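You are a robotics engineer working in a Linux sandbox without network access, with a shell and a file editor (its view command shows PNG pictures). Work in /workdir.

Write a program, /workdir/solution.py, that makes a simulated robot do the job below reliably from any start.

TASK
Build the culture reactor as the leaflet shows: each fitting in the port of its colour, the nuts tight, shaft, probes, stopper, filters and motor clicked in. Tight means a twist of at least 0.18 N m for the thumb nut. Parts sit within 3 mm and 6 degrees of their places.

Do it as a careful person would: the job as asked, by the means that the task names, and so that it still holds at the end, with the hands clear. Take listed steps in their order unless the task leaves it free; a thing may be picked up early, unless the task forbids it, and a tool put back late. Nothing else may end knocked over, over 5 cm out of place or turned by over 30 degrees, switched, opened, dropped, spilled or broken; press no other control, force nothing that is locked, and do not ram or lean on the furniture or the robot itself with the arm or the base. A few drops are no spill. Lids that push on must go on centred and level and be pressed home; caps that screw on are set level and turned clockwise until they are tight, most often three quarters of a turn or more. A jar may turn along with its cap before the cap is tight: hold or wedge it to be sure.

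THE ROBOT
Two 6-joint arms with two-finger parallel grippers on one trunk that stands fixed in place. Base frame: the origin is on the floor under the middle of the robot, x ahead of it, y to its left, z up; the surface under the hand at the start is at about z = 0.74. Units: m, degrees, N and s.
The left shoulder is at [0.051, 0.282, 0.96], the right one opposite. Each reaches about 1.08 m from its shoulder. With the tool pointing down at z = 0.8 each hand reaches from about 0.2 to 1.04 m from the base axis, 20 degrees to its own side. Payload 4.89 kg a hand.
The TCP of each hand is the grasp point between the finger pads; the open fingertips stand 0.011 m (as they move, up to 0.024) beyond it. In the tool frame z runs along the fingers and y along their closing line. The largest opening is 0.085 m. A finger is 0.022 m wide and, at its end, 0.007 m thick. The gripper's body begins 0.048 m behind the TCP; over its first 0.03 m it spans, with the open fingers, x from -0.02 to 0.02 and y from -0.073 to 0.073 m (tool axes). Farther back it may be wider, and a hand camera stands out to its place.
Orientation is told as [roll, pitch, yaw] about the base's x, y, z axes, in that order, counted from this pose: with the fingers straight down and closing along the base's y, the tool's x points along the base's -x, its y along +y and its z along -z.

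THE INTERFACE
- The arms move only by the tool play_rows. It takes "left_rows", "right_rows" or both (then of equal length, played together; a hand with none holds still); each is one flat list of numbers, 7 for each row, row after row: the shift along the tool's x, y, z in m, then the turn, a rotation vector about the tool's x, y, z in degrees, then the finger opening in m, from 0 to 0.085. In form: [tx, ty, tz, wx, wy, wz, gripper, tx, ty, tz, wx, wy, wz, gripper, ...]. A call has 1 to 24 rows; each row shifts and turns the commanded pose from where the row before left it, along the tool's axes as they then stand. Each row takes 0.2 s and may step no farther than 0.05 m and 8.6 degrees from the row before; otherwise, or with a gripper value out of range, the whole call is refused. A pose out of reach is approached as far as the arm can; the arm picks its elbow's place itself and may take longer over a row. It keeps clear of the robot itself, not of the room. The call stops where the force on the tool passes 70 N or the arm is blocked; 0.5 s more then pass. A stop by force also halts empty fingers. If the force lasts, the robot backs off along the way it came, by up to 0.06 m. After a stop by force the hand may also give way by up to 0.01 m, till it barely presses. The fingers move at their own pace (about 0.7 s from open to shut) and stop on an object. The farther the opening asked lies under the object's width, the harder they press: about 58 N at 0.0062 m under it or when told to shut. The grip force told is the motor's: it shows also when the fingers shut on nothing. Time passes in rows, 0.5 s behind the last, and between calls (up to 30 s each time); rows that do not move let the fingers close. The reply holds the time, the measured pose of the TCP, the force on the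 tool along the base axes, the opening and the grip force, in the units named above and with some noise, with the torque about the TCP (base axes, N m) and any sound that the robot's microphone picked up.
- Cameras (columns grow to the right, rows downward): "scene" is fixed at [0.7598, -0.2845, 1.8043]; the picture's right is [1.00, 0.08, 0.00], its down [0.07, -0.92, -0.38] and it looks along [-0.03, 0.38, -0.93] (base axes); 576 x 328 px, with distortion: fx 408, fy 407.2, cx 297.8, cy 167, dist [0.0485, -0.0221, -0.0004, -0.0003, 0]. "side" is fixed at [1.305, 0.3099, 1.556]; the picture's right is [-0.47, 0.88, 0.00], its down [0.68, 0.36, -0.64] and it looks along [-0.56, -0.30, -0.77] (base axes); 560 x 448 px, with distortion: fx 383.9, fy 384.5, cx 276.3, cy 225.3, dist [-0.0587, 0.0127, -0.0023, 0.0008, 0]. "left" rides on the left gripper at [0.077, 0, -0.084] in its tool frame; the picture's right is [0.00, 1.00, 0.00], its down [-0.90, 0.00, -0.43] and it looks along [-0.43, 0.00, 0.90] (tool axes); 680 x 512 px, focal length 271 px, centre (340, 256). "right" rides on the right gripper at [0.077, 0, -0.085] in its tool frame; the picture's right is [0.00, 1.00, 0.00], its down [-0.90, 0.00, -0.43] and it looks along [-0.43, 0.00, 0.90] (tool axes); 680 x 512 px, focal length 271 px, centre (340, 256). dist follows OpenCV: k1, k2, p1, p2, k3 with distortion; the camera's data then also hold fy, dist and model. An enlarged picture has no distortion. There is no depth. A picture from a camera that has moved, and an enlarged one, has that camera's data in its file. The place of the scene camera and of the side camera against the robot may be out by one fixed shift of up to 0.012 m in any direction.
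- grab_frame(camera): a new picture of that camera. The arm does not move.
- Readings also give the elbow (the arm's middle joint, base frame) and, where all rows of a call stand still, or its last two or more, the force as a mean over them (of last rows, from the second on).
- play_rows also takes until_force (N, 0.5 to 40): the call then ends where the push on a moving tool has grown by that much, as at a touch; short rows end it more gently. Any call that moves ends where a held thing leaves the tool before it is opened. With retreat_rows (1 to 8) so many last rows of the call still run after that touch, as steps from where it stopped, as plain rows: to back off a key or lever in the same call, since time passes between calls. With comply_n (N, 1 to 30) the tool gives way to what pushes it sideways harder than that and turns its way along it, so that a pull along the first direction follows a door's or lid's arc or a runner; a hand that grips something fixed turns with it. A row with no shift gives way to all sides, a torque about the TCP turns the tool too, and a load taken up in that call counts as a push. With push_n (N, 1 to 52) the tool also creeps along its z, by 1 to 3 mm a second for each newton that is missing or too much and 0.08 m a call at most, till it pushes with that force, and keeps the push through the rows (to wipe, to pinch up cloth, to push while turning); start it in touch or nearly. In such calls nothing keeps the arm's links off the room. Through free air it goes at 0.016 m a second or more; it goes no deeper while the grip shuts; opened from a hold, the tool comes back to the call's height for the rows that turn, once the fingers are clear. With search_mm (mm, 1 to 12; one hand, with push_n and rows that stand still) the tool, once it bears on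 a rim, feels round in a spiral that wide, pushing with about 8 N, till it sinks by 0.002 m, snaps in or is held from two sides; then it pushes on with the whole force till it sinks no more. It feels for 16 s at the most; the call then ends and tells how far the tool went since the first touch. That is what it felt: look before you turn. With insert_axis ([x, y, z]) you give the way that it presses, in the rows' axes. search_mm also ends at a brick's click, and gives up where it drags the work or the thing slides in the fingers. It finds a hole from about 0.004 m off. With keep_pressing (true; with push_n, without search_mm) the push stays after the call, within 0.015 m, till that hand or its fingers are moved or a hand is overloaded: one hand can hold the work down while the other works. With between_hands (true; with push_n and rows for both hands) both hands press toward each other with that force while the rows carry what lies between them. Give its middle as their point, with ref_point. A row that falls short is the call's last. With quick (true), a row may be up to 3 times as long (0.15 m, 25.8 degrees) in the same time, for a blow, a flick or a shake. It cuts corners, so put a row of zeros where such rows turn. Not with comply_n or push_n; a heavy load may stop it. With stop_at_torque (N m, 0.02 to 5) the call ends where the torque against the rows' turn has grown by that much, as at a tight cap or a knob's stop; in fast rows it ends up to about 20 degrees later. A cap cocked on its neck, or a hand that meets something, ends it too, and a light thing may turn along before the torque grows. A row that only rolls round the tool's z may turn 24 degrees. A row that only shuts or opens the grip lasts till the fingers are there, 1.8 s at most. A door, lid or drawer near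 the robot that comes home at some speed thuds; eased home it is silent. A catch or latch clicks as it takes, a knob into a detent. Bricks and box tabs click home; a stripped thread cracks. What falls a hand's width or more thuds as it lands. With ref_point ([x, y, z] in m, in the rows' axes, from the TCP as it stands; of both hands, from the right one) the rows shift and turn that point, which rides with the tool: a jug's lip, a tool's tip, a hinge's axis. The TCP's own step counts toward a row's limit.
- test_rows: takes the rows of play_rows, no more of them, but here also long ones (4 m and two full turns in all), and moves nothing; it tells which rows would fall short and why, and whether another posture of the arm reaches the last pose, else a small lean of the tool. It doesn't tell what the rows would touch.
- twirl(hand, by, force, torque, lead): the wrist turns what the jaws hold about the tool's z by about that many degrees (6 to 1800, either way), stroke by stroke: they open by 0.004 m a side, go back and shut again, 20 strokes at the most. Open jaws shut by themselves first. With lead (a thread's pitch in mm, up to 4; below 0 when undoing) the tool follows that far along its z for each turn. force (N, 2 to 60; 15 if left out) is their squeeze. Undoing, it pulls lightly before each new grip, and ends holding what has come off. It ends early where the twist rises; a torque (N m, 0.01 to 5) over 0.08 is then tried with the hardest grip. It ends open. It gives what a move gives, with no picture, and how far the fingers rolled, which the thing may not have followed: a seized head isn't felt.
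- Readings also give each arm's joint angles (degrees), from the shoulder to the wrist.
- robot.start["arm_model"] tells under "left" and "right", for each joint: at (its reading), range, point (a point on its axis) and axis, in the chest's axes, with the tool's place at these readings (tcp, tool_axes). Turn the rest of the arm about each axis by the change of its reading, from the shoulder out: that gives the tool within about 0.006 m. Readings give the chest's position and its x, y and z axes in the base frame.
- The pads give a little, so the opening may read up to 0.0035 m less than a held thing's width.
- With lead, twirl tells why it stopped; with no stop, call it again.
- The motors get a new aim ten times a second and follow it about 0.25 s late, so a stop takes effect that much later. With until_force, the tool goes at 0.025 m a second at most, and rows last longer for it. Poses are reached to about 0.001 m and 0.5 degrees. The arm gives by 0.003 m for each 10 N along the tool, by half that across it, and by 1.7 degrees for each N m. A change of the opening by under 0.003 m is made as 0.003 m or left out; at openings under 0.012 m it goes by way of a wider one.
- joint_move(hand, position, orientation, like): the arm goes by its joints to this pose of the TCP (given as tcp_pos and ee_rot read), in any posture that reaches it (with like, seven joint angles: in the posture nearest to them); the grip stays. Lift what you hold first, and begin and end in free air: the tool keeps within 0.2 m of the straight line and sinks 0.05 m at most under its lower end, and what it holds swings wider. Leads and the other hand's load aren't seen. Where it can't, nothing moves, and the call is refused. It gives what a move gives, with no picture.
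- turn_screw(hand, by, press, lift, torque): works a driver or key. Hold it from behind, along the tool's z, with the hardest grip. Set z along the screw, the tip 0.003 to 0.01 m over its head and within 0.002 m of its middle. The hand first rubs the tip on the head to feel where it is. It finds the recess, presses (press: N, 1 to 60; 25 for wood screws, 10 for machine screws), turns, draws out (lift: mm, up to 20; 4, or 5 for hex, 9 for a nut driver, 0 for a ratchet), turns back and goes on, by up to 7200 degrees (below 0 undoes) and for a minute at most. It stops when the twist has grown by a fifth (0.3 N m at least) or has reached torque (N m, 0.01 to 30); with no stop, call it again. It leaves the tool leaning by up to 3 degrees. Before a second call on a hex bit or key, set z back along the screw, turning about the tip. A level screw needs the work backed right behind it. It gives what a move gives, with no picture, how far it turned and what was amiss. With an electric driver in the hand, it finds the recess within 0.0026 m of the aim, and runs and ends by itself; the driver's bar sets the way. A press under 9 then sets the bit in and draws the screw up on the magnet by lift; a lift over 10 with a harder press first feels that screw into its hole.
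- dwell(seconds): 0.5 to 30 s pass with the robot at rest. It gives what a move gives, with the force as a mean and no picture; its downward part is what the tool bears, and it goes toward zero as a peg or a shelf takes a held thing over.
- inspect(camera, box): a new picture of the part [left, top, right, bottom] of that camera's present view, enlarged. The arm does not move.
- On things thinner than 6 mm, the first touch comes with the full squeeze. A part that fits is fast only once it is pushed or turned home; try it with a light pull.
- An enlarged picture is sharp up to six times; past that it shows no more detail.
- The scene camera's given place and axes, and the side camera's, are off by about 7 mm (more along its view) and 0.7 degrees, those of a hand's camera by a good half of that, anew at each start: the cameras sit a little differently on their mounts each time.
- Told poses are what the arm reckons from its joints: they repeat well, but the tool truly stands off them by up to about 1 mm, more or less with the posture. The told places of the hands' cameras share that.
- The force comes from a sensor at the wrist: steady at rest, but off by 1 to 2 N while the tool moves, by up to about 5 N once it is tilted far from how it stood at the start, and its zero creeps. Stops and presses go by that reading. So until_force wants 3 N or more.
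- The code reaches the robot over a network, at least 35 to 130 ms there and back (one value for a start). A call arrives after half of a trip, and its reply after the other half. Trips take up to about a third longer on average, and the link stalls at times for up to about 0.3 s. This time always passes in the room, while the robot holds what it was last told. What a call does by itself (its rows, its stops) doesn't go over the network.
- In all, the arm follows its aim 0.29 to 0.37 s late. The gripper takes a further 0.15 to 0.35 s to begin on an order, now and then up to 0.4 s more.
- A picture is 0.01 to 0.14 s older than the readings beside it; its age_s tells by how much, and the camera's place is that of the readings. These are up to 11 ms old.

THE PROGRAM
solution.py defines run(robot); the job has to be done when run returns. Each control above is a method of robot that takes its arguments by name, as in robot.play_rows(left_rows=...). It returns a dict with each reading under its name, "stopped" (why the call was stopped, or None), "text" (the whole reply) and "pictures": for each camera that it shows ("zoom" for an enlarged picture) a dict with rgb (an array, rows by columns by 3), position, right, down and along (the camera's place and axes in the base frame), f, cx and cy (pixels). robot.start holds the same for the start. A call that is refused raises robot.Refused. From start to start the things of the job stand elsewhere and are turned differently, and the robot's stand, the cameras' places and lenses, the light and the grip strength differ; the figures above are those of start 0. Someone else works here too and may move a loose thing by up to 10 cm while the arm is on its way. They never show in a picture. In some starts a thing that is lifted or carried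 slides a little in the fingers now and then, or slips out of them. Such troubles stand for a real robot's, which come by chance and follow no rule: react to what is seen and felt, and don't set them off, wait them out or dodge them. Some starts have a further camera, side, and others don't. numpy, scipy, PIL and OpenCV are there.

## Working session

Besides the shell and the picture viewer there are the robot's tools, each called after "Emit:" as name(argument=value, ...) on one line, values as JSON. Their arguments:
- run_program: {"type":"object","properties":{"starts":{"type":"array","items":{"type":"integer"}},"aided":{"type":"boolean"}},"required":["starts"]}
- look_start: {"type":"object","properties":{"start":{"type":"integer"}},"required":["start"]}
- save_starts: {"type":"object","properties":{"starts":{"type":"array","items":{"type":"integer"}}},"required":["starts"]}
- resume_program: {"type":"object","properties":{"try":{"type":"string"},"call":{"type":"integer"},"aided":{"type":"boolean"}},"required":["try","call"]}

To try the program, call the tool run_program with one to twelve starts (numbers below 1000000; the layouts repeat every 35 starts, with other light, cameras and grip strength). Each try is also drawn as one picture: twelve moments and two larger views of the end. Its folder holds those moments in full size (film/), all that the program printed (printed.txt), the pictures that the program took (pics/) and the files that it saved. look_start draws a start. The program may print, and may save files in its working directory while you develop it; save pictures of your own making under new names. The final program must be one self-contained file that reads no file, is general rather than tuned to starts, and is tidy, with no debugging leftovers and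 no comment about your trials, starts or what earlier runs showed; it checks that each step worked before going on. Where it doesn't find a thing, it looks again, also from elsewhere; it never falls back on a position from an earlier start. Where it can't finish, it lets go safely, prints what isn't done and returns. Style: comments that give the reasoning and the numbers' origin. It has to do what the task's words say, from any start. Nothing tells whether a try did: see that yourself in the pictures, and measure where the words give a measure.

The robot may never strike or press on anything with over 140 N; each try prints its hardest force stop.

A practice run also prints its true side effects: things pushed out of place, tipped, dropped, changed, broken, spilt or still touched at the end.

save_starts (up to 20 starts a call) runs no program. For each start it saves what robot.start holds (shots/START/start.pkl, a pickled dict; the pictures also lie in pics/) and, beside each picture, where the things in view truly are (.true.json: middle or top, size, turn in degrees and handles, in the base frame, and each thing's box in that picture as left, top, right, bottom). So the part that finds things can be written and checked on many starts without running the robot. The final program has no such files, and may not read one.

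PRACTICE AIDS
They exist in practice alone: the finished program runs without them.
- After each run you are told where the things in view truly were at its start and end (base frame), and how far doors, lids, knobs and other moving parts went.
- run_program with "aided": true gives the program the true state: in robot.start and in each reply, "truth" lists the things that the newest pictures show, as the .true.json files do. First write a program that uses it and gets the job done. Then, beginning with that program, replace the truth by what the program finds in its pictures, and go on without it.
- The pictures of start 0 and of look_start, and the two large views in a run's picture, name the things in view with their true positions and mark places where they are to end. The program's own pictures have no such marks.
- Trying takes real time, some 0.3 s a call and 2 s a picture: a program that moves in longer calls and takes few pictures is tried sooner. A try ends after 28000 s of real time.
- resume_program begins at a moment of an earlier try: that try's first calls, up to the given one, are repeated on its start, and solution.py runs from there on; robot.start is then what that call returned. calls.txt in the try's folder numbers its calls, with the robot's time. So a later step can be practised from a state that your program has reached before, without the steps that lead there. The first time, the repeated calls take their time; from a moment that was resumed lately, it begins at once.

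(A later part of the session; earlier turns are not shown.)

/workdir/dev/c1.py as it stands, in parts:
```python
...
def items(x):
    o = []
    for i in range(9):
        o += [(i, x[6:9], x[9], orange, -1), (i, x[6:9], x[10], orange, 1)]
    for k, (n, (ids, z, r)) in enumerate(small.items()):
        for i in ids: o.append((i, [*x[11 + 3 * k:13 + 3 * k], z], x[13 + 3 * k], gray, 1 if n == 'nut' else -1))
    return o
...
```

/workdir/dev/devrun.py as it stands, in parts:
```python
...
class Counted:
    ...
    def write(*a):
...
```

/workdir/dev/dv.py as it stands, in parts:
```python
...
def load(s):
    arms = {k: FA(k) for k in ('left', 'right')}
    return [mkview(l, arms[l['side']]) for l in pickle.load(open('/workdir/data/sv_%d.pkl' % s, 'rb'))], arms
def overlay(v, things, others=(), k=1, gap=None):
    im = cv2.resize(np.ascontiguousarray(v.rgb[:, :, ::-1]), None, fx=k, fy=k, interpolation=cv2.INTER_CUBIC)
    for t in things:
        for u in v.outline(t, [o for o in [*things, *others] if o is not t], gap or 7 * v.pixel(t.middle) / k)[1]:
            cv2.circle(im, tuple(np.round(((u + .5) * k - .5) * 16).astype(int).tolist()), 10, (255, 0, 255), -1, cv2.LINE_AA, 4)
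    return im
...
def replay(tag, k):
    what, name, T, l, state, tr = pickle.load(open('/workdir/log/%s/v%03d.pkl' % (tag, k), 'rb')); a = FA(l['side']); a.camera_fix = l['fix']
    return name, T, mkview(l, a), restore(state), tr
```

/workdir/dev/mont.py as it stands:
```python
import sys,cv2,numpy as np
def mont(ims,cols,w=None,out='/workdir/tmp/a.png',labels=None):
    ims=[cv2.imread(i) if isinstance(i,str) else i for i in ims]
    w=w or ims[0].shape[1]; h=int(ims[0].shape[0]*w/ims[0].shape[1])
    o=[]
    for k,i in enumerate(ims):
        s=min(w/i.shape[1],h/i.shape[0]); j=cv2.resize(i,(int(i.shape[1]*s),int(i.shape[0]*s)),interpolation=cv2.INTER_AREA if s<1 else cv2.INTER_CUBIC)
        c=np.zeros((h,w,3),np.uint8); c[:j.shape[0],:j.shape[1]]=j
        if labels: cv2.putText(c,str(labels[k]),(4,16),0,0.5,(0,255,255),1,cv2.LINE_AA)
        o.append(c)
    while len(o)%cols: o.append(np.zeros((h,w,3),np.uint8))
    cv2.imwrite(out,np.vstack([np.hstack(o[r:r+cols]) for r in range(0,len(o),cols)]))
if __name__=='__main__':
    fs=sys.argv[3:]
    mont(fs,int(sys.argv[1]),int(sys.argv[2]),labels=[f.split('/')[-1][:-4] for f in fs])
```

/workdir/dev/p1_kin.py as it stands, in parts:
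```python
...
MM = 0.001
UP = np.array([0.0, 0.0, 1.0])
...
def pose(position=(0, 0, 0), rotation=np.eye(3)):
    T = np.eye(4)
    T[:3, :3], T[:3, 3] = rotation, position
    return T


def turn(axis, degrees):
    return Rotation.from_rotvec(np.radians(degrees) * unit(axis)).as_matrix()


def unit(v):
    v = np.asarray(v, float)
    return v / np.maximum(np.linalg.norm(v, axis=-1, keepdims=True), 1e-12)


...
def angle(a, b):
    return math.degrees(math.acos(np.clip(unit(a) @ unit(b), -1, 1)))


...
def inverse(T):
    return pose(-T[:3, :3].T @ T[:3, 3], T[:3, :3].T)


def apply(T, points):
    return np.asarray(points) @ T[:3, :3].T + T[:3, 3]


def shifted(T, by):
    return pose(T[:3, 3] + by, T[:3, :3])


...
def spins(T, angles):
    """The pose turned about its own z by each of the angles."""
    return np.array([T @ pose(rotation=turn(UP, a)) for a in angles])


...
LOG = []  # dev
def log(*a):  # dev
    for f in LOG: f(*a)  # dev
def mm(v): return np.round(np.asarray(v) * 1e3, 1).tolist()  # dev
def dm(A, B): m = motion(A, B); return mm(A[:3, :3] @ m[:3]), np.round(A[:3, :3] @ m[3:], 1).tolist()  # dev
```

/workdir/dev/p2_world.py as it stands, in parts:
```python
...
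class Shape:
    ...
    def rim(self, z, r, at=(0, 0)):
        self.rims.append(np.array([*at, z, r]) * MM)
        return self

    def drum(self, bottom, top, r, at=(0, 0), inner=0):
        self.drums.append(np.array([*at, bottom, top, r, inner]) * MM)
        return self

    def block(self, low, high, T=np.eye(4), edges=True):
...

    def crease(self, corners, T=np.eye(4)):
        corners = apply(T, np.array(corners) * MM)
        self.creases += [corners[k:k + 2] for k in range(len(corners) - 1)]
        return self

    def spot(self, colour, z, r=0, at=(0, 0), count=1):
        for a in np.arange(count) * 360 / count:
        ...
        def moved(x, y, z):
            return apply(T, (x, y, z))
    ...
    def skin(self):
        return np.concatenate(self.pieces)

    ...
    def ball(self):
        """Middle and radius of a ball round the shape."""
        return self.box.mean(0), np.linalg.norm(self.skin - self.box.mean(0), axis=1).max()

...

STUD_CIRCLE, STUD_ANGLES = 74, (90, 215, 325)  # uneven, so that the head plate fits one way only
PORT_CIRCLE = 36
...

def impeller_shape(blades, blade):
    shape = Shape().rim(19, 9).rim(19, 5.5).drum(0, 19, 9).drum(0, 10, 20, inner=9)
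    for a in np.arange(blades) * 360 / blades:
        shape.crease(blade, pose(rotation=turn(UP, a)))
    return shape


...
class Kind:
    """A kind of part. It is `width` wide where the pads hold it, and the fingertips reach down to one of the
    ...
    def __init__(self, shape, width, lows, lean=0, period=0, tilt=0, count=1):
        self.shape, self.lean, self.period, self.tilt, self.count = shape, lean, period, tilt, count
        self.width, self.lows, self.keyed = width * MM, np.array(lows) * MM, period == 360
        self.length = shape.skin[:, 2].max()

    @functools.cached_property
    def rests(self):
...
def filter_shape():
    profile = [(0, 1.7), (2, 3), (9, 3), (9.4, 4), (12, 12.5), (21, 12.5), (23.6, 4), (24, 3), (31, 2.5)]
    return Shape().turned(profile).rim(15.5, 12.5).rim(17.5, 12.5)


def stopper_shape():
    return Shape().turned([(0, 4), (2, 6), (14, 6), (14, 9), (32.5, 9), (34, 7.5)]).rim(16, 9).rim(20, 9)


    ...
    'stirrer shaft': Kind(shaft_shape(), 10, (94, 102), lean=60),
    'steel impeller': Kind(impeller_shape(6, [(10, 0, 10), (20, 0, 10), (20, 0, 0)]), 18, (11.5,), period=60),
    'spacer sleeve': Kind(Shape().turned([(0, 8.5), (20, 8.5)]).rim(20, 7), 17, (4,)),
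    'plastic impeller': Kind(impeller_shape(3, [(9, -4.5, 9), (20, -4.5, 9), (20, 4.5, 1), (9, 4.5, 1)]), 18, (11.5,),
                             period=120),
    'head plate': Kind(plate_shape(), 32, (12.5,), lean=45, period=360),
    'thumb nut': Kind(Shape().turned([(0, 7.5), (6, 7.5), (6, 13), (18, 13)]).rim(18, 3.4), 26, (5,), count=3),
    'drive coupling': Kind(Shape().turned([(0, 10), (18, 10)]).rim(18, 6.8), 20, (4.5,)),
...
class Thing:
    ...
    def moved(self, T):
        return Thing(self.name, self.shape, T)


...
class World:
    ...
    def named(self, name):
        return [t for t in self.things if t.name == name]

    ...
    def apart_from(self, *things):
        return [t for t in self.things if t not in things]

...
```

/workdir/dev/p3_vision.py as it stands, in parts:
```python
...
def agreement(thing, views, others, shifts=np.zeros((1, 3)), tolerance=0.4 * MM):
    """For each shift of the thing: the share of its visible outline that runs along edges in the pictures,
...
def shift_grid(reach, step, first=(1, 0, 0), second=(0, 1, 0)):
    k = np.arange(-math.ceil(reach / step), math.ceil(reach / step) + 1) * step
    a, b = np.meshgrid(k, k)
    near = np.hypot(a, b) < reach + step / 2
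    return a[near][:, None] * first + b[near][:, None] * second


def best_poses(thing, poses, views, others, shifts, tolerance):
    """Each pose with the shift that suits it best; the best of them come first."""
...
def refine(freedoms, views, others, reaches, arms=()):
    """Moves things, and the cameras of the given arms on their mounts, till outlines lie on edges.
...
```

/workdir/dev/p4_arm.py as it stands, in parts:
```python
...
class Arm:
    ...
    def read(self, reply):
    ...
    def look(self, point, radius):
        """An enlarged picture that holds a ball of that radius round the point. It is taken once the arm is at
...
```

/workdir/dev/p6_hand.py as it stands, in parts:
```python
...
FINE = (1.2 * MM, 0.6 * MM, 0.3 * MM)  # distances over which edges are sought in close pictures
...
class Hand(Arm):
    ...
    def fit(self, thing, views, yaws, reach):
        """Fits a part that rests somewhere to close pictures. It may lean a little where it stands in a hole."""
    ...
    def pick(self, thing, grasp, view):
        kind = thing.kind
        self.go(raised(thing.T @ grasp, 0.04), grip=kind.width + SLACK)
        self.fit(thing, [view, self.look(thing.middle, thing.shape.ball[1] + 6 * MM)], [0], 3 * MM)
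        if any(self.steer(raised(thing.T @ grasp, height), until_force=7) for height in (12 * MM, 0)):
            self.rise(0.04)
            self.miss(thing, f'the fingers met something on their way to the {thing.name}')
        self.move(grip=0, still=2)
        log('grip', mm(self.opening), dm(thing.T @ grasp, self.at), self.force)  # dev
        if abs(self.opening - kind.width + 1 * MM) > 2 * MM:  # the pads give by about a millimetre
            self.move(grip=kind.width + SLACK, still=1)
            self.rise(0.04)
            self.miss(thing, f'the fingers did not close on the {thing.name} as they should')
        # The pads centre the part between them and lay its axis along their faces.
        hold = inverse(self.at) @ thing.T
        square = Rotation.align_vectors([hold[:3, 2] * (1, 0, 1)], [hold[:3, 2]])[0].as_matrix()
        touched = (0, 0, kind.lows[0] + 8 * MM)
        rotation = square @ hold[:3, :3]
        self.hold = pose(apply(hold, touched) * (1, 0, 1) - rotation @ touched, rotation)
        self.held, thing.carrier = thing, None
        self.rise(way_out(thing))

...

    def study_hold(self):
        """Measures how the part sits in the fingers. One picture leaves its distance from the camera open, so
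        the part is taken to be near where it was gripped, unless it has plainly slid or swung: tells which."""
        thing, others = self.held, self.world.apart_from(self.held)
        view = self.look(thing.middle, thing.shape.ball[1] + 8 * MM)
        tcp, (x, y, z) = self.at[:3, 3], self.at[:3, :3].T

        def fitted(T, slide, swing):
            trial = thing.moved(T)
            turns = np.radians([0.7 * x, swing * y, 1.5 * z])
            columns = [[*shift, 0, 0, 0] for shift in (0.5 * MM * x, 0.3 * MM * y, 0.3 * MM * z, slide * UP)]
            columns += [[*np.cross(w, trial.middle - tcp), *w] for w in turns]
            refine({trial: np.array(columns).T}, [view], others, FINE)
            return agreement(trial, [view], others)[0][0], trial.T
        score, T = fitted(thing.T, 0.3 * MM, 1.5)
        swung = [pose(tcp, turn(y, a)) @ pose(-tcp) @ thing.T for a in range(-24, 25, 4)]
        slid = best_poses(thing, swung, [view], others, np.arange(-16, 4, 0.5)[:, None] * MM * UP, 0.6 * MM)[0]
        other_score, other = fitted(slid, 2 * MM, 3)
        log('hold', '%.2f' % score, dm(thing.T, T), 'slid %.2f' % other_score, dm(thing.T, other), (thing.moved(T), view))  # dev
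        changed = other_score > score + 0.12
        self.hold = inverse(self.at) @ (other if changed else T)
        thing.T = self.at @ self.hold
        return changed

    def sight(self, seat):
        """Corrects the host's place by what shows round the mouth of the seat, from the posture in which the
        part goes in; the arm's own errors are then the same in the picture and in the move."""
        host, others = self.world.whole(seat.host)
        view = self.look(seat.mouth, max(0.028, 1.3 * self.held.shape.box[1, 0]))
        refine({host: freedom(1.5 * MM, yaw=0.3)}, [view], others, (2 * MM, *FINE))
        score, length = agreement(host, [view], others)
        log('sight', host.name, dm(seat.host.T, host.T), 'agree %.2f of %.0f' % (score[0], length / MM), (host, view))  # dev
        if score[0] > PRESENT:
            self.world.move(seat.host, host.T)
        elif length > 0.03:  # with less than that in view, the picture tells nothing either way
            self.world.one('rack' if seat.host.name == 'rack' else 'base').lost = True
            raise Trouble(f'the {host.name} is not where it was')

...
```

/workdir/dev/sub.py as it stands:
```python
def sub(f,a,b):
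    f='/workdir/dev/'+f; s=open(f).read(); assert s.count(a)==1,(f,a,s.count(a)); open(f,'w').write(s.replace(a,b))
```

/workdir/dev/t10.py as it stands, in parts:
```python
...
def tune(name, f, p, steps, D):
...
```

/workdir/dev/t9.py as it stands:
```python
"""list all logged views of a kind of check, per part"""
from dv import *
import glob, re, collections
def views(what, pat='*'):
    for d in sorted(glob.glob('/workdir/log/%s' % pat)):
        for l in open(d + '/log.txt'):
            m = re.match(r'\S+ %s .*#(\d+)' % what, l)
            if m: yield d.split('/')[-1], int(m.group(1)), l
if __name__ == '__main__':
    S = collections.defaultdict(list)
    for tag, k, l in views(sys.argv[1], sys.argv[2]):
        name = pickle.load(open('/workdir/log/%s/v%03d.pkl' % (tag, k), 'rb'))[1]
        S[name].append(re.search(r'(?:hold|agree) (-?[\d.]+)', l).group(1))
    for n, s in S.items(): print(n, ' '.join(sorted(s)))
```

View /workdir/tmp/a.png

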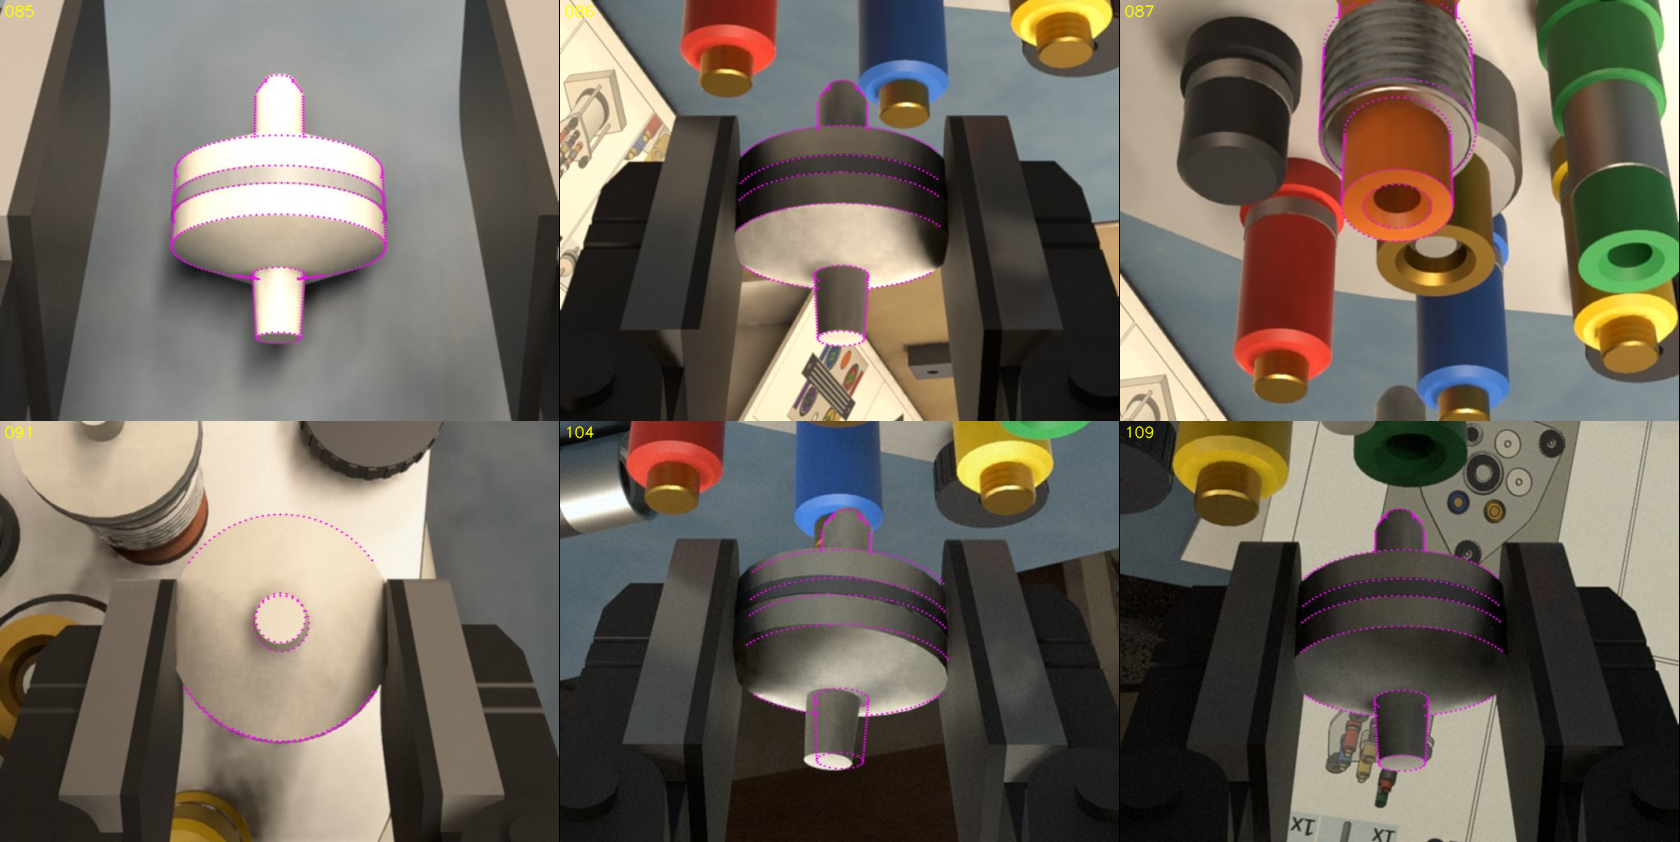

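```bash
cd /workdir/dev
cat > /tmp/e.py <<'E'
from sub import sub
sub('p2_world.py', '''def impeller_shape(blades, blade):
    shape = Shape().rim(19, 9).rim(19, 5.5).drum(0, 19, 9).drum(0, 10, 20, inner=9)
    for a in np.arange(blades) * 360 / blades:
        shape.crease(blade, pose(rotation=turn(UP, a)))
    return shape
''', '''def impeller_shape(blades, pitch):
    shape = Shape().turned([(0, 9), (19, 9)]).rim(19, 5.5).drum(0, 10, 20, inner=9)
    for a in np.arange(blades) * 360 / blades:
        shape.block((8, -0.8, -4.9), (20, 0.8, 4.9), pose((0, 0, 5.2 * MM), turn(UP, a) @ turn((1, 0, 0), pitch)))
    return shape
''')
sub('p2_world.py', '''Kind(impeller_shape(6, [(10, 0, 10), (20, 0, 10), (20, 0, 0)]), 18, (11.5,), period=60),''', '''Kind(impeller_shape(6, 0), 18, (11.5,), period=60),''')
sub('p2_world.py', '''Kind(impeller_shape(3, [(9, -4.5, 9), (20, -4.5, 9), (20, 4.5, 1), (9, 4.5, 1)]), 18, (11.5,),
                             period=120),''', '''Kind(impeller_shape(3, 40), 18, (11.5,), period=120),''')
sub('p2_world.py', '''    def crease(self, corners, T=np.eye(4)):
        corners = apply(T, np.array(corners) * MM)
        self.creases += [corners[k:k + 2] for k in range(len(corners) - 1)]
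        return self

''', '')
s = open('p6_hand.py').read()
a, b = s.index('    def study_hold(self):'), s.index('    def sight(self, seat):')
s = s[:a] + '''    def study_hold(self):
        """Measures how the part sits in the fingers. One picture tells little of its distance from the camera, so
        the part is taken to be near where it was gripped, unless it has plainly slid or swung: tells which."""
        thing, others = self.held, self.world.apart_from(self.held)
        view = self.look(thing.middle, thing.shape.ball[1] + 8 * MM)
        x, y, z = self.at[:3, :3].T
        pivot = apply(thing.T, thing.kind.touched)

        def fitted(T, slide, swing):
            trial = thing.moved(T)
            columns = [[*shift, 0, 0, 0] for shift in (slide * x, 0.3 * MM * y, slide * z)]
            turns = np.radians([swing / 2 * x, swing * y, swing / 2 * z, 3 * T[:3, 2]])
            columns += [[*np.cross(w, trial.middle - pivot), *w] for w in turns]
            refine({trial: np.array(columns).T}, [view], others, FINE)
            # A large change has to show clearly before it is believed.
            doubt = 0.005 * angle(trial.T[:3, 2], thing.T[:3, 2])
            doubt += 6 * np.linalg.norm(apply(trial.T, thing.kind.touched) - pivot)
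            return agreement(trial, [view], others)[0][0] - doubt, trial.T
        score, T = fitted(thing.T, 0.4 * MM, 1.5)
        turned = spins(thing.T, [a for a in range(-24, 25, 8) if 2 * abs(a) <= thing.kind.period])
        swung = [pose(pivot, turn(y, a)) @ pose(-pivot) @ spun for a in range(-21, 22, 3) for spun in turned]
        slid = best_poses(thing, swung, [view], others, shift_grid(12 * MM, 0.8 * MM, x, z), 0.6 * MM)
        other_score, other = max((fitted(T, 3 * MM, 5) for T in slid[:6]), key=lambda fit: fit[0])
        log('hold', '%.2f' % score, dm(thing.T, T), 'slid %.2f' % other_score, dm(thing.T, other), (thing.moved(other if other_score > score + 0.08 else T), view))  # dev
        changed = other_score > score + 0.08
        self.hold = inverse(self.at) @ (other if changed else T)
        thing.T = self.at @ self.hold
        return changed

''' + s[b:]
s = s.replace('''        touched = (0, 0, kind.lows[0] + 8 * MM)
        rotation = square @ hold[:3, :3]
        self.hold = pose(apply(hold, touched) * (1, 0, 1) - rotation @ touched, rotation)''', '''        rotation = square @ hold[:3, :3]
        self.hold = pose(apply(hold, kind.touched) * (1, 0, 1) - rotation @ kind.touched, rotation)''')
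open('p6_hand.py', 'w').write(s)
sub('p2_world.py', '''        self.length = shape.skin[:, 2].max()
''', '''        self.length = shape.skin[:, 2].max()
        self.touched = (self.lows[0] + 8 * MM) * UP  # about the middle of where the pads bear
''')
E
./py /tmp/e.py
cat > t11.py <<'E'
"""hold estimation on logged views, with and without a pretended slide"""
from t9 import *
from p6_hand import *
import p1_kin
cv2.setNumThreads(1); np.set_printoptions(precision=1, suppress=True)
def hand(tag, k):
    name, T, v, w, tr = replay(tag, k); h = Hand.__new__(Hand); h.world, h.at = w, v.hand.T
    h.held = min(w.named(name), key=lambda t: np.linalg.norm(t.T[:3, 3] - T[:3, 3])); h.look = lambda *a: v
    return h, v
rng = np.random.default_rng(int(sys.argv[1])); R = collections.defaultdict(list); out = []
p1_kin.LOG[:] = [lambda *a: out.append(' '.join(map(str, a[:-1])))]
L = list(views('hold', sys.argv[2] if sys.argv[2:] else '018*')); t0 = time.process_time(); n = 0
for tag, k, l in L[int(sys.argv[1]) % 2::2]:
    h, v = hand(tag, k); t = h.held; T0 = t.T
    if t.name == 'motor' and len(R['motor']) > 10: continue
    ch = h.study_hold(); T1 = t.T; n += 1
    if ch: print('changed', tag, k, t.name, out[-1]); cv2.imwrite('/workdir/tmp/h_%s_%d.jpg' % (tag[9:], k), overlay(v, [t], h.world.apart_from(t))); continue
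    for _ in range(2):
        x, y, z = h.at[:3, :3].T; pv = apply(T1, t.kind.touched); a = rng.uniform(0, 6.3); d = rng.uniform(2, 7) * MM * (x * np.cos(a) + z * np.sin(a)); sw = rng.normal() * 7
        t.T = pose(pv + d, turn(y, sw)) @ pose(-pv) @ T1 @ pose(rotation=turn(UP, rng.uniform(-15, 15) * (t.name != 'head plate')))
        ch = h.study_hold(); n += 1; e = t.T[:3, 3] - T1[:3, 3]
        R[t.name].append('%.1f/%.0f%s' % (np.linalg.norm(e[:2]) / MM, angle(t.T[:3, 2], T1[:3, 2]), '' if ch else '!'))
for k, s in R.items(): print(k, ' '.join(s))
print('cpu per call %.2f' % ((time.process_time() - t0) / n))
E
(./py t11.py 0 > /tmp/o1 2>&1 & ./py t11.py 1 > /tmp/o2 2>&1; wait); cat /tmp/o1 /tmp/o2 | cut -c1-230
```

```text
changed 018_start26 17 steel impeller hold 0.28 ([0.2, -0.7, -0.1], [-0.3, -0.0, 2.1]) slid 0.44 ([-1.1, -0.9, -1.6], [0.1, 1.0, -3.8])
changed 018_start7 27 plastic impeller hold 0.14 ([0.5, 0.4, -0.0], [1.3, -1.6, -1.7]) slid 0.23 ([7.3, 5.5, 9.2], [14.2, -14.9, -16.9])
changed 018_start7 36 plastic impeller hold 0.19 ([0.1, 0.2, -0.0], [0.3, -0.3, -0.7]) slid 0.53 ([4.6, 7.5, 8.4], [20.3, -9.0, -17.0])
changed 018_start9 99 filter hold 0.23 ([-0.3, -0.2, 0.0], [-1.2, 1.4, -0.1]) slid 0.32 ([-6.1, -6.7, -6.1], [-5.2, 4.7, 1.9])
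stirrer shaft 2.4/3! 0.7/1 0.5/0! 1.3/2!
spacer sleeve 0.2/0 0.2/0 0.3/0 0.2/0 0.1/0 0.1/0 0.2/0 0.2/0
head plate 0.1/0 0.1/0 0.0/0 0.0/0 0.1/0 0.3/1 0.2/1 0.2/1
thumb nut 1.1/1 1.1/1 2.7/2 2.8/2 1.7/2 1.7/2 1.6/2 1.7/2 1.7/2 1.7/2 2.1/2 2.0/2 1.6/1 1.2/1
blanking stopper 0.9/0 0.8/0 0.1/0 0.2/0 3.4/1! 0.5/1 0.2/0 3.0/2!
oxygen probe 0.1/0 4.1/4! 1.6/2 0.3/1 0.6/1 1.2/0!
vent condenser 0.1/2 0.0/2 0.1/1 0.1/1 0.1/1 0.0/0
filter 1.5/0 2.2/0! 2.0/1 1.8/1 0.4/0 0.3/0 0.5/0 1.7/1 0.2/0 0.2/0 3.5/10 1.9/4
motor 0.9/0 0.7/0 0.0/0 0.3/1 0.2/0 0.1/0 0.0/0 0.0/0 0.3/1 0.2/0! 0.2/0 0.1/0
steel impeller 0.1/0 0.3/7! 0.1/1 0.7/1 0.2/0 0.2/0
plastic impeller 0.0/0 0.0/0 0.5/0 0.5/0
drive coupling 0.0/0 0.0/0 0.1/0 0.1/0 0.0/0 0.1/0 0.1/0 0.1/0
temperature probe 0.5/1 0.1/0 0.1/0 0.4/1
acidity probe 0.4/0 1.2/0 0.5/1 0.2/2!
air pipe 0.1/0 0.1/0 0.5/2 0.7/2
cpu per call 0.38
changed 018_start0 23 plastic impeller hold 0.34 ([-0.2, 0.2, -0.0], [0.7, 0.4, 0.5]) slid 0.46 ([0.0, -0.3, -0.4], [0.3, -0.3, 5.7])
changed 018_start7 26 plastic impeller hold 0.05 ([0.3, 0.4, -0.5], [-0.3, 0.4, -0.4]) slid 0.58 ([-0.2, -0.1, 2.6], [0.5, -1.2, -16.7])
changed 018_start7 34 plastic impeller hold 0.10 ([0.1, 0.4, -0.1], [0.4, -0.0, -0.4]) slid 0.31 ([2.1, 9.0, 8.6], [23.1, -2.4, -16.5])
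steel impeller 0.5/0 3.0/2! 0.0/0 0.2/0 0.0/0 0.1/0 0.1/0 0.5/1
thumb nut 3.0/2 4.3/4! 2.3/2 2.3/2 3.1/2 2.9/2 1.6/1 1.6/1 2.3/3! 2.3/2 1.7/2 1.8/2 1.5/1 1.5/1 1.7/2 1.6/1 2.1/2 2.0/2 3.5/3! 1.4/1
drive coupling 0.4/0 0.4/0
temperature probe 0.1/0 0.1/0 0.2/1 0.4/1 0.4/1 1.0/1!
acidity probe 2.1/3 0.4/2! 0.3/0 1.6/0! 0.1/0 0.2/1
air pipe 1.6/2 0.8/1 0.3/1 0.2/1 0.0/0 0.3/1
filter 0.6/0 1.3/0! 0.1/0 0.4/0 0.3/1! 0.5/1 1.5/3 1.5/3 0.1/0 0.1/0 4.9/9 1.7/11 2.7/9! 4.9/1
motor 0.1/0 0.1/0 0.1/0 0.1/0 0.0/0 0.3/1 0.6/3! 0.3/1! 0.1/0 0.1/0 0.2/0 0.3/0
stirrer shaft 1.0/0! 0.6/2! 2.4/5 0.2/1 1.6/3! 0.4/1! 0.2/1 0.0/1
spacer sleeve 0.0/0 0.0/0 0.2/0 0.2/0
plastic impeller 0.2/0 0.4/0 0.1/0 0.1/0 0.1/0 0.2/0 0.1/0 0.1/0
head plate 0.2/1 0.1/0
blanking stopper 1.4/2 9.3/8 0.3/0 0.3/0 0.1/0 0.1/0 0.0/0 0.0/0
oxygen probe 0.1/0 0.0/0 0.1/0 0.2/1
vent condenser 0.1/1 0.1/0 0.0/0 0.0/0
cpu per call 0.32
```

```bash
cd /workdir/dev; python mont.py 3 560 ../tmp/h_start9_99.jpg ../tmp/h_start26_17.jpg ../tmp/h_start7_26.jpg ../log/018_start3/033.jpg ../log/018_start3/032.jpg ../log/018_start3/043.jpg && echo ok
```

```text
[ WARN:0@0.007] global loadsave.cpp:275 findDecoder imread_('../tmp/h_start9_99.jpg'): can't open/read file: check file path/integrity
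[ WARN:0@0.007] global loadsave.cpp:275 findDecoder imread_('../tmp/h_start26_17.jpg'): can't open/read file: check file path/integrity
[ WARN:0@0.007] global loadsave.cpp:275 findDecoder imread_('../tmp/h_start7_26.jpg'): can't open/read file: check file path/integrity
Traceback (most recent call last):
  File "/workdir/dev/mont.py", line 15, in <module>
    mont(fs,int(sys.argv[1]),int(sys.argv[2]),labels=[f.split('/')[-1][:-4] for f in fs])
    ~~~~^^^^^^^^^^^^^^^^^^^^^^^^^^^^^^^^^^^^^^^^^^^^^^^^^^^^^^^^^^^^^^^^^^^^^^^^^^^^^^^^^
  File "/workdir/dev/mont.py", line 4, in mont
    w=w or ims[0].shape[1]; h=int(ims[0].shape[0]*w/ims[0].shape[1])
                                  ^^^^^^^^^^^^
AttributeError: 'NoneType' object has no attribute 'shape'
```

```bash
cd /workdir/dev; ls ../tmp/h_*; python mont.py 3 560 ../tmp/h_*9_99.jpg ../tmp/h_*26_17.jpg ../tmp/h_*7_26.jpg ../log/018_start3/033.jpg ../log/018_start3/032.jpg ../log/018_start3/043.jpg && echo ok
```

```text
../tmp/h_0_23.jpg
../tmp/h_26_17.jpg
../tmp/h_7_26.jpg
../tmp/h_7_27.jpg
../tmp/h_7_34.jpg
../tmp/h_7_36.jpg
../tmp/h_9_99.jpg
ok
```

View /workdir/tmp/a.png

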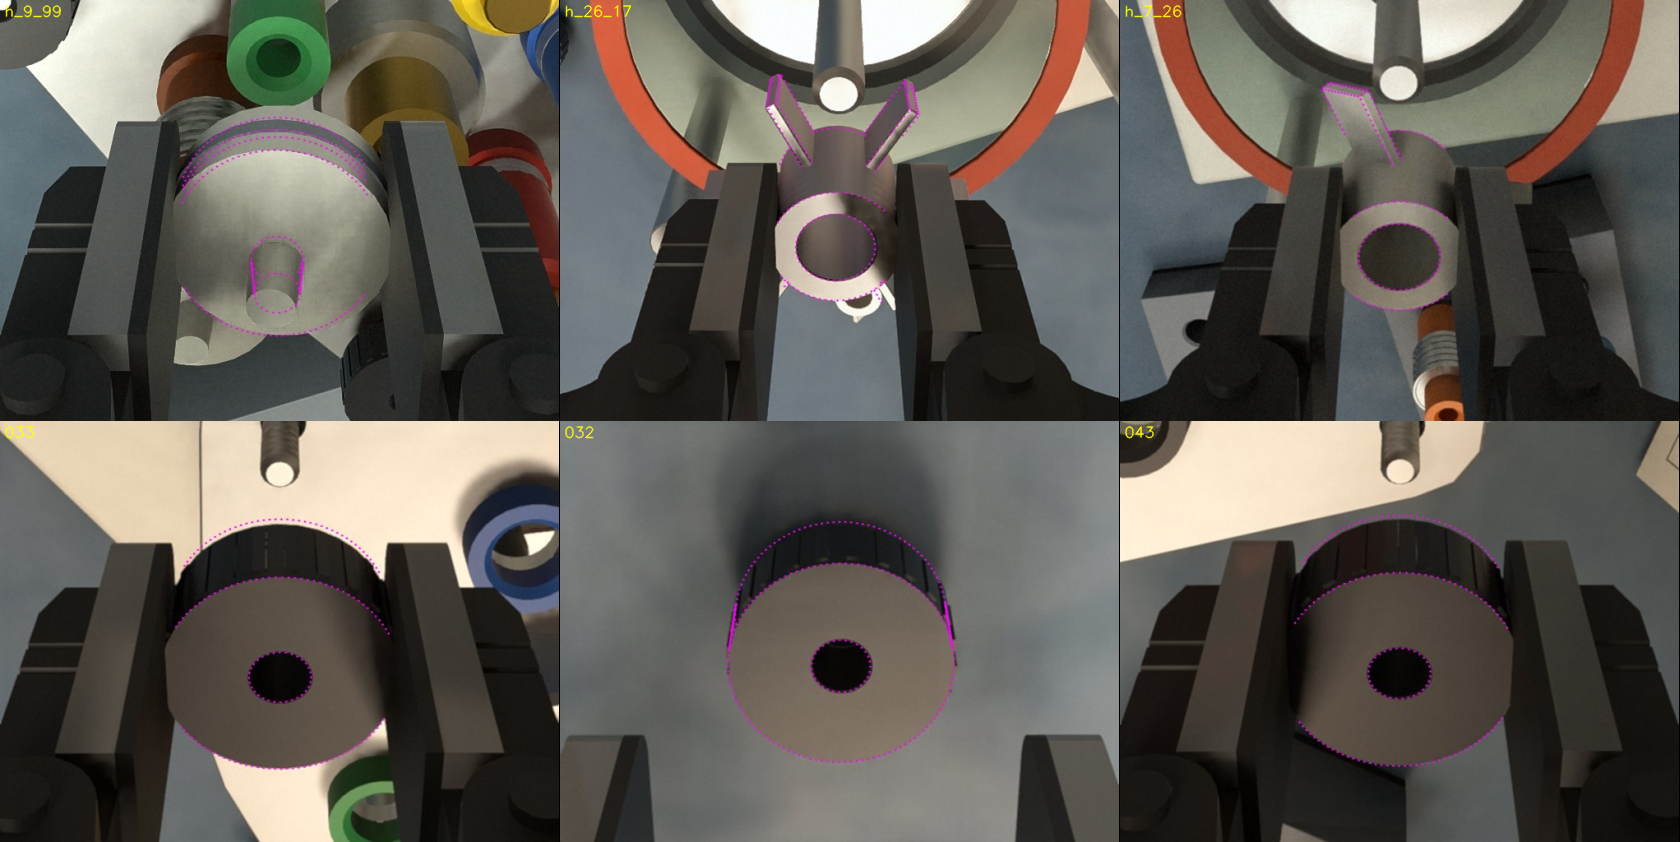

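```bash
cd /workdir/dev; cat > /tmp/q.py <<'E'
from t10 import *
def D2(name, n=12):
    out = []
    for tag, k, l in list(views('hold', '018*')) + list(views('fit', '018*'))[1::4]:
        nm = pickle.load(open('/workdir/log/%s/v%03d.pkl' % (tag, k), 'rb'))[1]
        if nm == name and float(re.search(r'(?:hold|agree) (-?[\d.]+)', l).group(1)) > .42:
            nm, T, v, w, tr = replay(tag, k); out.append((T, v, [t for t in w.things if t.name != name]))
    return out[::max(1, len(out) // n)]
if sys.argv[1] == 'nut':
    tune('thumb nut', lambda z, r, top, h: Shape().turned([(0, 7.5), (z, 7.5), (z, r), (top, r)]).rim(top, h), [6, 13, 18, 3.4], [.8, .2, .001, .2], D2('thumb nut'))
    tune('blanking stopper', lambda a, b, c, d, e: Shape().turned([(0, 4), (2, 6), (a, 6), (a, 9), (e - d, 9), (e, 9 - d)]).rim(b, 9).rim(c, 9), [14, 16, 20, 1.5, 34], [.6, .6, .6, .5, .5], D2('blanking stopper'))
else:
    def f(r0, z1, z2, z3, z4, b0, b1, top, r1, R):
        return Shape().turned([(0, r0), (2, 3), (z1, 3), (z1 + .4, 4), (z2, R), (z3, R), (z4 - .4, 4), (z4, 3), (top, r1)]).rim(b0, R).rim(b1, R)
    tune('filter', f, [1.7, 9, 12, 21, 24, 15.5, 17.5, 31, 2.5, 12.5], [.3, .6, .4, .4, .6, .4, .4, .5, .2, .15], D2('filter'))
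E
(./py /tmp/q.py nut > /tmp/o1 2>&1 & ./py /tmp/q.py f > /tmp/o2 2>&1; wait); cat /tmp/o1 /tmp/o2
cat > /tmp/q2.py <<'E'
from t9 import *
np.set_printoptions(precision=2, suppress=True, linewidth=200)
name, T, v, w, tr = replay('018_start9', 99); t = min(w.named(name), key=lambda t: np.linalg.norm(t.T[:3, 3] - T[:3, 3])); o = w.apart_from(t)
x, y, z = v.hand.T[:3, :3].T
for dx in np.arange(-2, 2.1, .5): print(dx, agreement(t, [v], o, np.array([dx * x * MM - dz * z * MM for dz in np.arange(-3, 7, .5)]), .6 * MM)[0])
E
./py /tmp/q2.py
```

```text
[6, 13, 18, 3.4] 0.7110382977110254
[ 6.8 13.  18.   3.4] 0.789
[ 6.8 13.  18.   3.4] 0.790
[ 6.8  12.95 18.    3.4 ] 0.792
[14, 16, 20, 1.5, 34] 0.7151978808213243
[14.6 16.  20.   1.5 34. ] 0.736
[14.3 15.7 20.   1.5 34. ] 0.747
[14.3  15.7  19.85  1.62 33.88] 0.750
[1.7, 9, 12, 21, 24, 15.5, 17.5, 31, 2.5, 12.5] 0.6500825872108882
[ 1.7  9.6 12.  21.  24.  15.5 17.5 31.   2.5 12.5] 0.653
[ 1.85  9.9  12.   21.   24.   15.3  17.5  31.    2.5  12.5 ] 0.665
[ 1.78  9.75 12.   21.   23.85 15.3  17.5  31.    2.5  12.5 ] 0.667
-2.0 [0.16 0.17 0.19 0.2  0.21 0.22 0.21 0.21 0.2  0.18 0.16 0.15 0.14 0.13 0.12 0.11 0.1  0.09 0.08 0.07]
-1.5 [0.14 0.15 0.16 0.18 0.2  0.21 0.22 0.22 0.21 0.2  0.18 0.17 0.15 0.14 0.13 0.13 0.12 0.11 0.1  0.09]
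-1.0 [0.13 0.13 0.14 0.15 0.17 0.19 0.2  0.22 0.22 0.21 0.2  0.19 0.17 0.15 0.14 0.13 0.13 0.12 0.12 0.11]
-0.5 [0.11 0.12 0.13 0.14 0.15 0.16 0.18 0.2  0.21 0.22 0.21 0.2  0.19 0.17 0.16 0.15 0.14 0.13 0.12 0.12]
0.0 [0.09 0.1  0.11 0.12 0.13 0.14 0.15 0.17 0.19 0.2  0.22 0.22 0.2  0.19 0.17 0.16 0.15 0.14 0.13 0.12]
0.5 [0.07 0.08 0.09 0.1  0.11 0.12 0.13 0.14 0.16 0.18 0.2  0.21 0.22 0.21 0.19 0.18 0.16 0.15 0.14 0.13]
1.0 [0.05 0.06 0.07 0.08 0.09 0.1  0.12 0.13 0.14 0.15 0.17 0.19 0.2  0.21 0.21 0.19 0.18 0.16 0.15 0.14]
1.5 [0.03 0.04 0.05 0.06 0.08 0.09 0.1  0.11 0.12 0.13 0.14 0.16 0.18 0.19 0.21 0.21 0.2  0.18 0.16 0.15]
2.0 [0.01 0.02 0.03 0.04 0.05 0.07 0.08 0.09 0.1  0.11 0.13 0.14 0.15 0.17 0.18 0.2  0.2  0.2  0.18 0.16]
```

```bash
cd /workdir/dev; cat > /tmp/e.py <<'E'
from sub import sub
sub('p2_world.py', '[(0, 7.5), (6, 7.5), (6, 13), (18, 13)]', '[(0, 7.5), (7, 7.5), (7, 13), (18, 13)]')
sub('p2_world.py', '(2, 3), (9, 3), (9.4, 4), (12, 12.5)', '(2, 3), (9.6, 3), (10, 4), (12, 12.5)')
sub('p2_world.py', '(14, 6), (14, 9), (32.5, 9), (34, 7.5)]).rim(16, 9)', '(14, 6), (14, 9), (32.4, 9), (34, 7.4)]).rim(15.8, 9)')
E
./py /tmp/e.py
cat > /tmp/q2.py <<'E'
from t9 import *
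np.set_printoptions(precision=2, suppress=True, linewidth=200)
for tag, k in (('018_start9', 99), ('018_start7', 104)):
    name, T, v, w, tr = replay(tag, k); t = min(w.named(name), key=lambda t: np.linalg.norm(t.T[:3, 3] - T[:3, 3])); o = w.apart_from(t)
    x, y, z = v.hand.T[:3, :3].T; pv = apply(t.T, (0, 0, .0165)); res = []
    n = unit(np.cross(y, t.T[:3, 2]))
    G = np.concatenate([shift_grid(7 * MM, .7 * MM, x, z) + dy * y * MM for dy in (-.7, 0, .7)])
    for a in range(-24, 25, 3):
        for b in range(-12, 13, 3):
            P = pose(pv, turn(y, a) @ turn(n, b)) @ pose(-pv) @ t.T; s = agreement(t.moved(P), [v], o, G, .4 * MM)[0]; res.append((s.max(), a, b, mm(G[s.argmax()] @ v.hand.T[:3, :3]), shifted(P, G[s.argmax()])))
    res.sort(key=lambda r: -r[0])
    for r in res[:5]: print(tag, '%.2f' % r[0], r[1:4])
    cv2.imwrite('/workdir/tmp/b%d.jpg' % k, overlay(v, [t.moved(res[0][4])], o))
E
./py /tmp/q2.py;  python mont.py 2 680 ../tmp/b99.jpg ../tmp/b104.jpg
```

```text
018_start9 0.43 (0, 6, [-0.0, 0.7, -2.1])
018_start9 0.43 (0, 3, [-0.0, 0.7, -2.1])
018_start9 0.43 (-3, 3, [-2.1, 0.7, 0.7])
018_start9 0.42 (-9, 3, [-5.6, 0.7, 4.2])
018_start9 0.41 (-24, 0, [-5.6, 0.7, 3.5])
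018_start7 0.47 (0, 6, [0.7, -0.7, -2.1])
018_start7 0.44 (-3, 6, [-0.0, -0.7, -1.4])
018_start7 0.40 (3, 6, [1.4, -0.7, -2.1])
018_start7 0.39 (0, 3, [0.7, -0.7, -2.1])
018_start7 0.36 (0, 9, [0.7, 0.0, -2.1])
```

View /workdir/tmp/a.png

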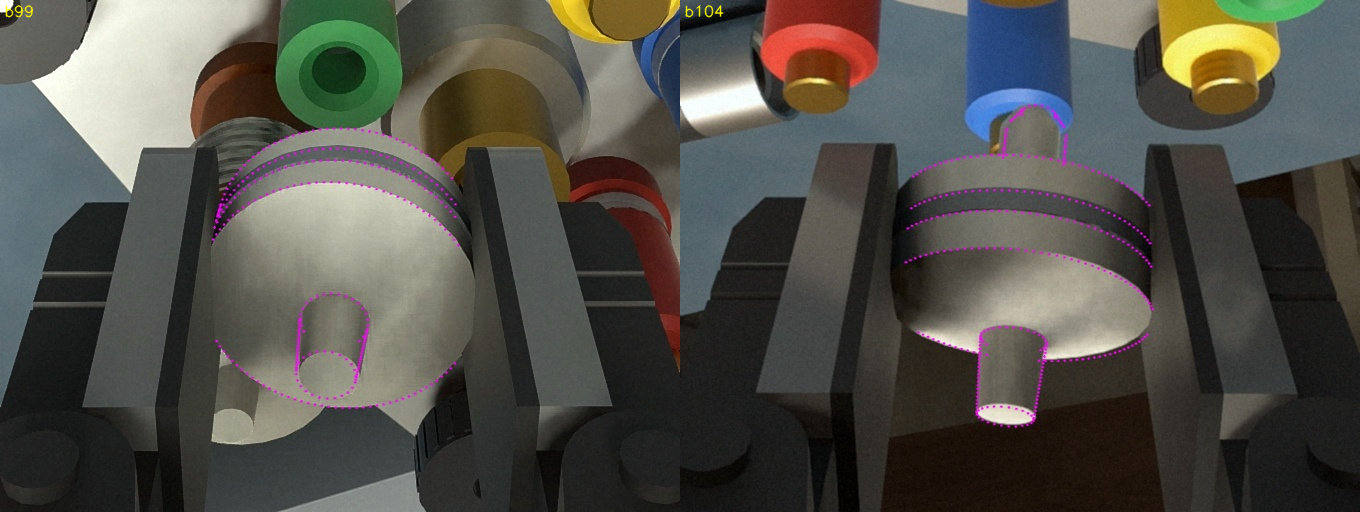

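```bash
cd /workdir/dev; cat > /tmp/e.py <<'E'
s = open('p6_hand.py').read()
a, b = s.index('    def study_hold(self):'), s.index('    def sight(self, seat):')
s = s[:a] + '''    def study_hold(self):
        """Measures how the part sits in the fingers. One picture tells little of its distance from the camera, so
        the part is taken to be near where it was gripped, unless it has plainly slid or swung: tells which."""
        thing, others, kind = self.held, self.world.apart_from(self.held), self.held.kind
        view = self.look(thing.middle, thing.shape.ball[1] + 8 * MM)
        (x, y, z), pivot = self.at[:3, :3].T, apply(thing.T, kind.touched)
        across = np.cross(y, thing.T[:3, 2])

        def best(T, shifts, tolerance):
            """The larger a change, the more clearly it has to show: by 0.005 for each degree or mm."""
            way = np.linalg.norm(apply(T, kind.touched) + shifts - pivot, axis=1) / MM
            scores = agreement(thing.moved(T), [view], others, shifts, tolerance)[0]
            scores -= 0.005 * (angle(T[:3, 2], thing.T[:3, 2]) + way)
            return scores.max(), shifted(T, shifts[scores.argmax()])

        def fitted(T, slide, swing):
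            trial = thing.moved(T)
            columns = [[*shift, 0, 0, 0] for shift in (slide * x, 0.4 * MM * y, slide * z)]
            columns += [[*np.cross(w, trial.middle - pivot), *w] for w in np.radians([swing * y, swing * across, 3 * T[:3, 2]])]
            refine({trial: np.array(columns).T}, [view], others, FINE)
            return best(trial.T, np.zeros((1, 3)), 0.4 * MM)
        step = math.degrees(1.4 * MM / thing.shape.ball[1])
        spun = spins(thing.T, np.arange(-24, 25, 8) if kind.period in (60, 120) else [0])
        trials = [best(pose(pivot, turn(y, swing) @ turn(across, roll)) @ pose(-pivot) @ T, shift_grid(0.01, 0.8 * MM, x, z), 0.6 * MM)
                  for swing in np.arange(-16, 16, step) for roll in (-step, 0, step) for T in spun]
        slid = max((fitted(T, 2 * MM, 4) for _, T in sorted(trials, key=lambda trial: -trial[0])[:8]), key=lambda fit: fit[0])
        kept = fitted(thing.T, 0.4 * MM, 1.5)
        changed = slid[0] > kept[0] + 0.06
        log('hold', '%.2f' % kept[0], dm(thing.T, kept[1]), 'SLID' if changed else 'slid', '%.2f' % slid[0], dm(thing.T, slid[1]), (thing.moved((slid if changed else kept)[1]), view))  # dev
        thing.T = (slid if changed else kept)[1]
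        self.hold = inverse(self.at) @ thing.T
        return changed

''' + s[b:]
open('p6_hand.py', 'w').write(s)
E
./py /tmp/e.py; sed -i 's/t.T = pose(pv + d, turn(y, sw))/t.T = pose(pv + d, turn(y, sw) @ turn(np.cross(y, T1[:3, 2]), rng.normal() * 4 * (t.name == "filter")))/; s/rng.uniform(2, 7)/rng.uniform(2, 5)/; s/rng.normal() \* 7/rng.normal() * 5/' t11.py
(./py t11.py 0 > /tmp/o1 2>&1 & ./py t11.py 1 > /tmp/o2 2>&1; wait); cat /tmp/o1 /tmp/o2 | cut -c1-200
```

```text
changed 018_start26 17 steel impeller hold 0.28 ([0.2, -0.7, -0.1], [-0.4, -0.1, 2.1]) SLID 0.46 ([-0.3, -0.8, -0.6], [-0.2, 0.4, -2.6])
changed 018_start7 13 steel impeller hold 0.61 ([0.3, -0.1, -0.0], [-1.3, -1.9, 0.1]) SLID 0.72 ([-0.3, 0.3, 0.2], [-0.3, -0.2, -2.4])
changed 018_start7 27 plastic impeller hold 0.14 ([0.4, 0.4, -0.0], [1.2, -1.5, -1.4]) SLID 0.25 ([-2.4, 0.0, -7.8], [3.8, 2.4, -1.6])
changed 018_start7 36 plastic impeller hold 0.19 ([0.2, 0.2, -0.0], [0.1, -0.5, -0.6]) SLID 0.54 ([4.5, 7.4, 8.2], [20.2, -8.9, -17.1])
changed 018_start9 99 filter hold 0.23 ([-0.4, -0.2, 0.0], [-1.1, 1.7, -0.0]) SLID 0.41 ([1.3, -1.3, 2.0], [-3.0, -3.0, 1.4])
changed 018_start9 107 filter hold 0.35 ([-0.1, -0.1, 0.1], [0.3, -0.5, -0.0]) SLID 0.42 ([-0.3, 1.5, -2.4], [3.1, 0.7, 0.2])
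stirrer shaft 1.4/2! 3.0/0! 1.2/4 0.1/1!
spacer sleeve 0.2/0 0.2/0 0.9/5 0.2/0 0.1/0 1.3/1! 0.2/0 0.2/0
head plate 0.1/0 0.1/0 0.0/0 0.0/0 0.1/2! 0.1/0 0.2/1 0.2/1
thumb nut 0.2/0 1.7/2! 0.5/0 2.3/2! 0.3/0 0.3/0 0.2/0 0.2/0 0.2/0 0.1/0 0.3/0 0.3/0 0.0/0 0.1/0
blanking stopper 0.7/0 0.8/0 1.2/2 0.8/1 0.1/1 0.2/1 2.2/3! 0.4/0
oxygen probe 0.8/2 0.1/0 0.2/0 0.6/1! 0.1/0 0.4/1
vent condenser 0.4/1 0.4/1 0.1/1 0.1/1 0.0/1 0.1/1
filter 0.6/0 0.3/0 1.4/0 1.2/0 0.3/0 0.8/0 0.3/0 0.4/0 0.2/0 0.1/0
motor 0.8/0 0.9/0 0.0/0 0.0/0 0.2/0! 0.1/0 0.0/0 0.0/0 0.1/0 0.1/0 0.0/0 0.0/0
steel impeller 0.3/0 0.1/0 0.1/0 0.2/0
plastic impeller 0.0/0 0.0/0 0.6/0 0.7/1
drive coupling 0.5/0! 0.0/0 0.1/0 0.1/0 0.1/0 0.1/0 0.0/0 0.1/0
temperature probe 0.4/1 0.1/0 1.6/3 0.5/1
acidity probe 1.0/2 1.4/2 0.1/1 0.3/1
air pipe 0.9/1 0.0/0 0.6/2 0.3/1
cpu per call 0.56
changed 018_start0 23 plastic impeller hold 0.33 ([-0.2, 0.2, 0.0], [0.8, 0.7, 0.6]) SLID 0.47 ([-0.2, -0.9, -0.9], [-0.5, -0.2, 4.9])
changed 018_start7 26 plastic impeller hold 0.05 ([0.3, 0.5, -0.5], [-0.1, 0.4, -0.4]) SLID 0.59 ([-0.2, -0.0, 2.7], [0.6, -1.1, -16.9])
changed 018_start7 34 plastic impeller hold 0.10 ([0.0, 0.4, -0.1], [0.5, 0.2, -0.5]) SLID 0.27 ([1.6, 5.3, 2.0], [17.4, -2.3, -17.1])
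steel impeller 0.6/1 0.7/0 0.1/0 0.2/0 0.1/0 0.1/0 0.1/1 0.1/0
thumb nut 0.4/0 1.2/1! 0.1/0 0.2/0 0.3/0 0.3/0 0.1/0 0.1/0 0.6/1 0.5/0 0.1/0 0.1/0 0.1/0 2.4/2! 0.1/0 2.1/2! 0.3/0 1.1/1! 1.7/1! 0.3/0
drive coupling 0.5/0 1.1/1!
temperature probe 0.1/0 0.0/0 0.3/1 0.1/0 0.3/1 0.6/1
acidity probe 1.5/2 0.5/1 0.3/1 0.3/1 0.2/0 0.2/1
air pipe 0.6/1! 0.8/1! 0.0/0 0.4/1 0.5/1 0.1/0
filter 1.0/0 0.7/0 0.2/0 1.3/1 0.1/0 0.4/1 0.7/0 1.4/0 0.5/0 0.1/0 4.8/9 2.0/11 5.4/13 5.7/11
motor 0.1/0 0.1/0 0.1/0 0.5/0! 0.1/0 0.0/0 0.4/0! 0.1/0 0.0/0 0.1/0 0.1/0 0.1/0
stirrer shaft 1.6/2! 0.2/0! 0.6/2! 0.4/1! 0.1/0 0.7/2! 0.1/2! 0.2/1
spacer sleeve 0.0/0 0.0/0 0.2/0 0.2/0
plastic impeller 0.1/0 0.2/0 0.1/0 0.1/0 0.3/1 0.3/0 0.1/0 0.1/0
head plate 0.2/0 0.1/0
blanking stopper 0.5/0 0.4/0 0.2/0 0.3/0 0.1/0 2.4/1! 1.7/3! 1.4/1!
oxygen probe 0.0/0 0.2/0 0.1/0 0.3/0
vent condenser 0.0/0 0.1/0 0.1/1 0.2/1
cpu per call 0.54
```

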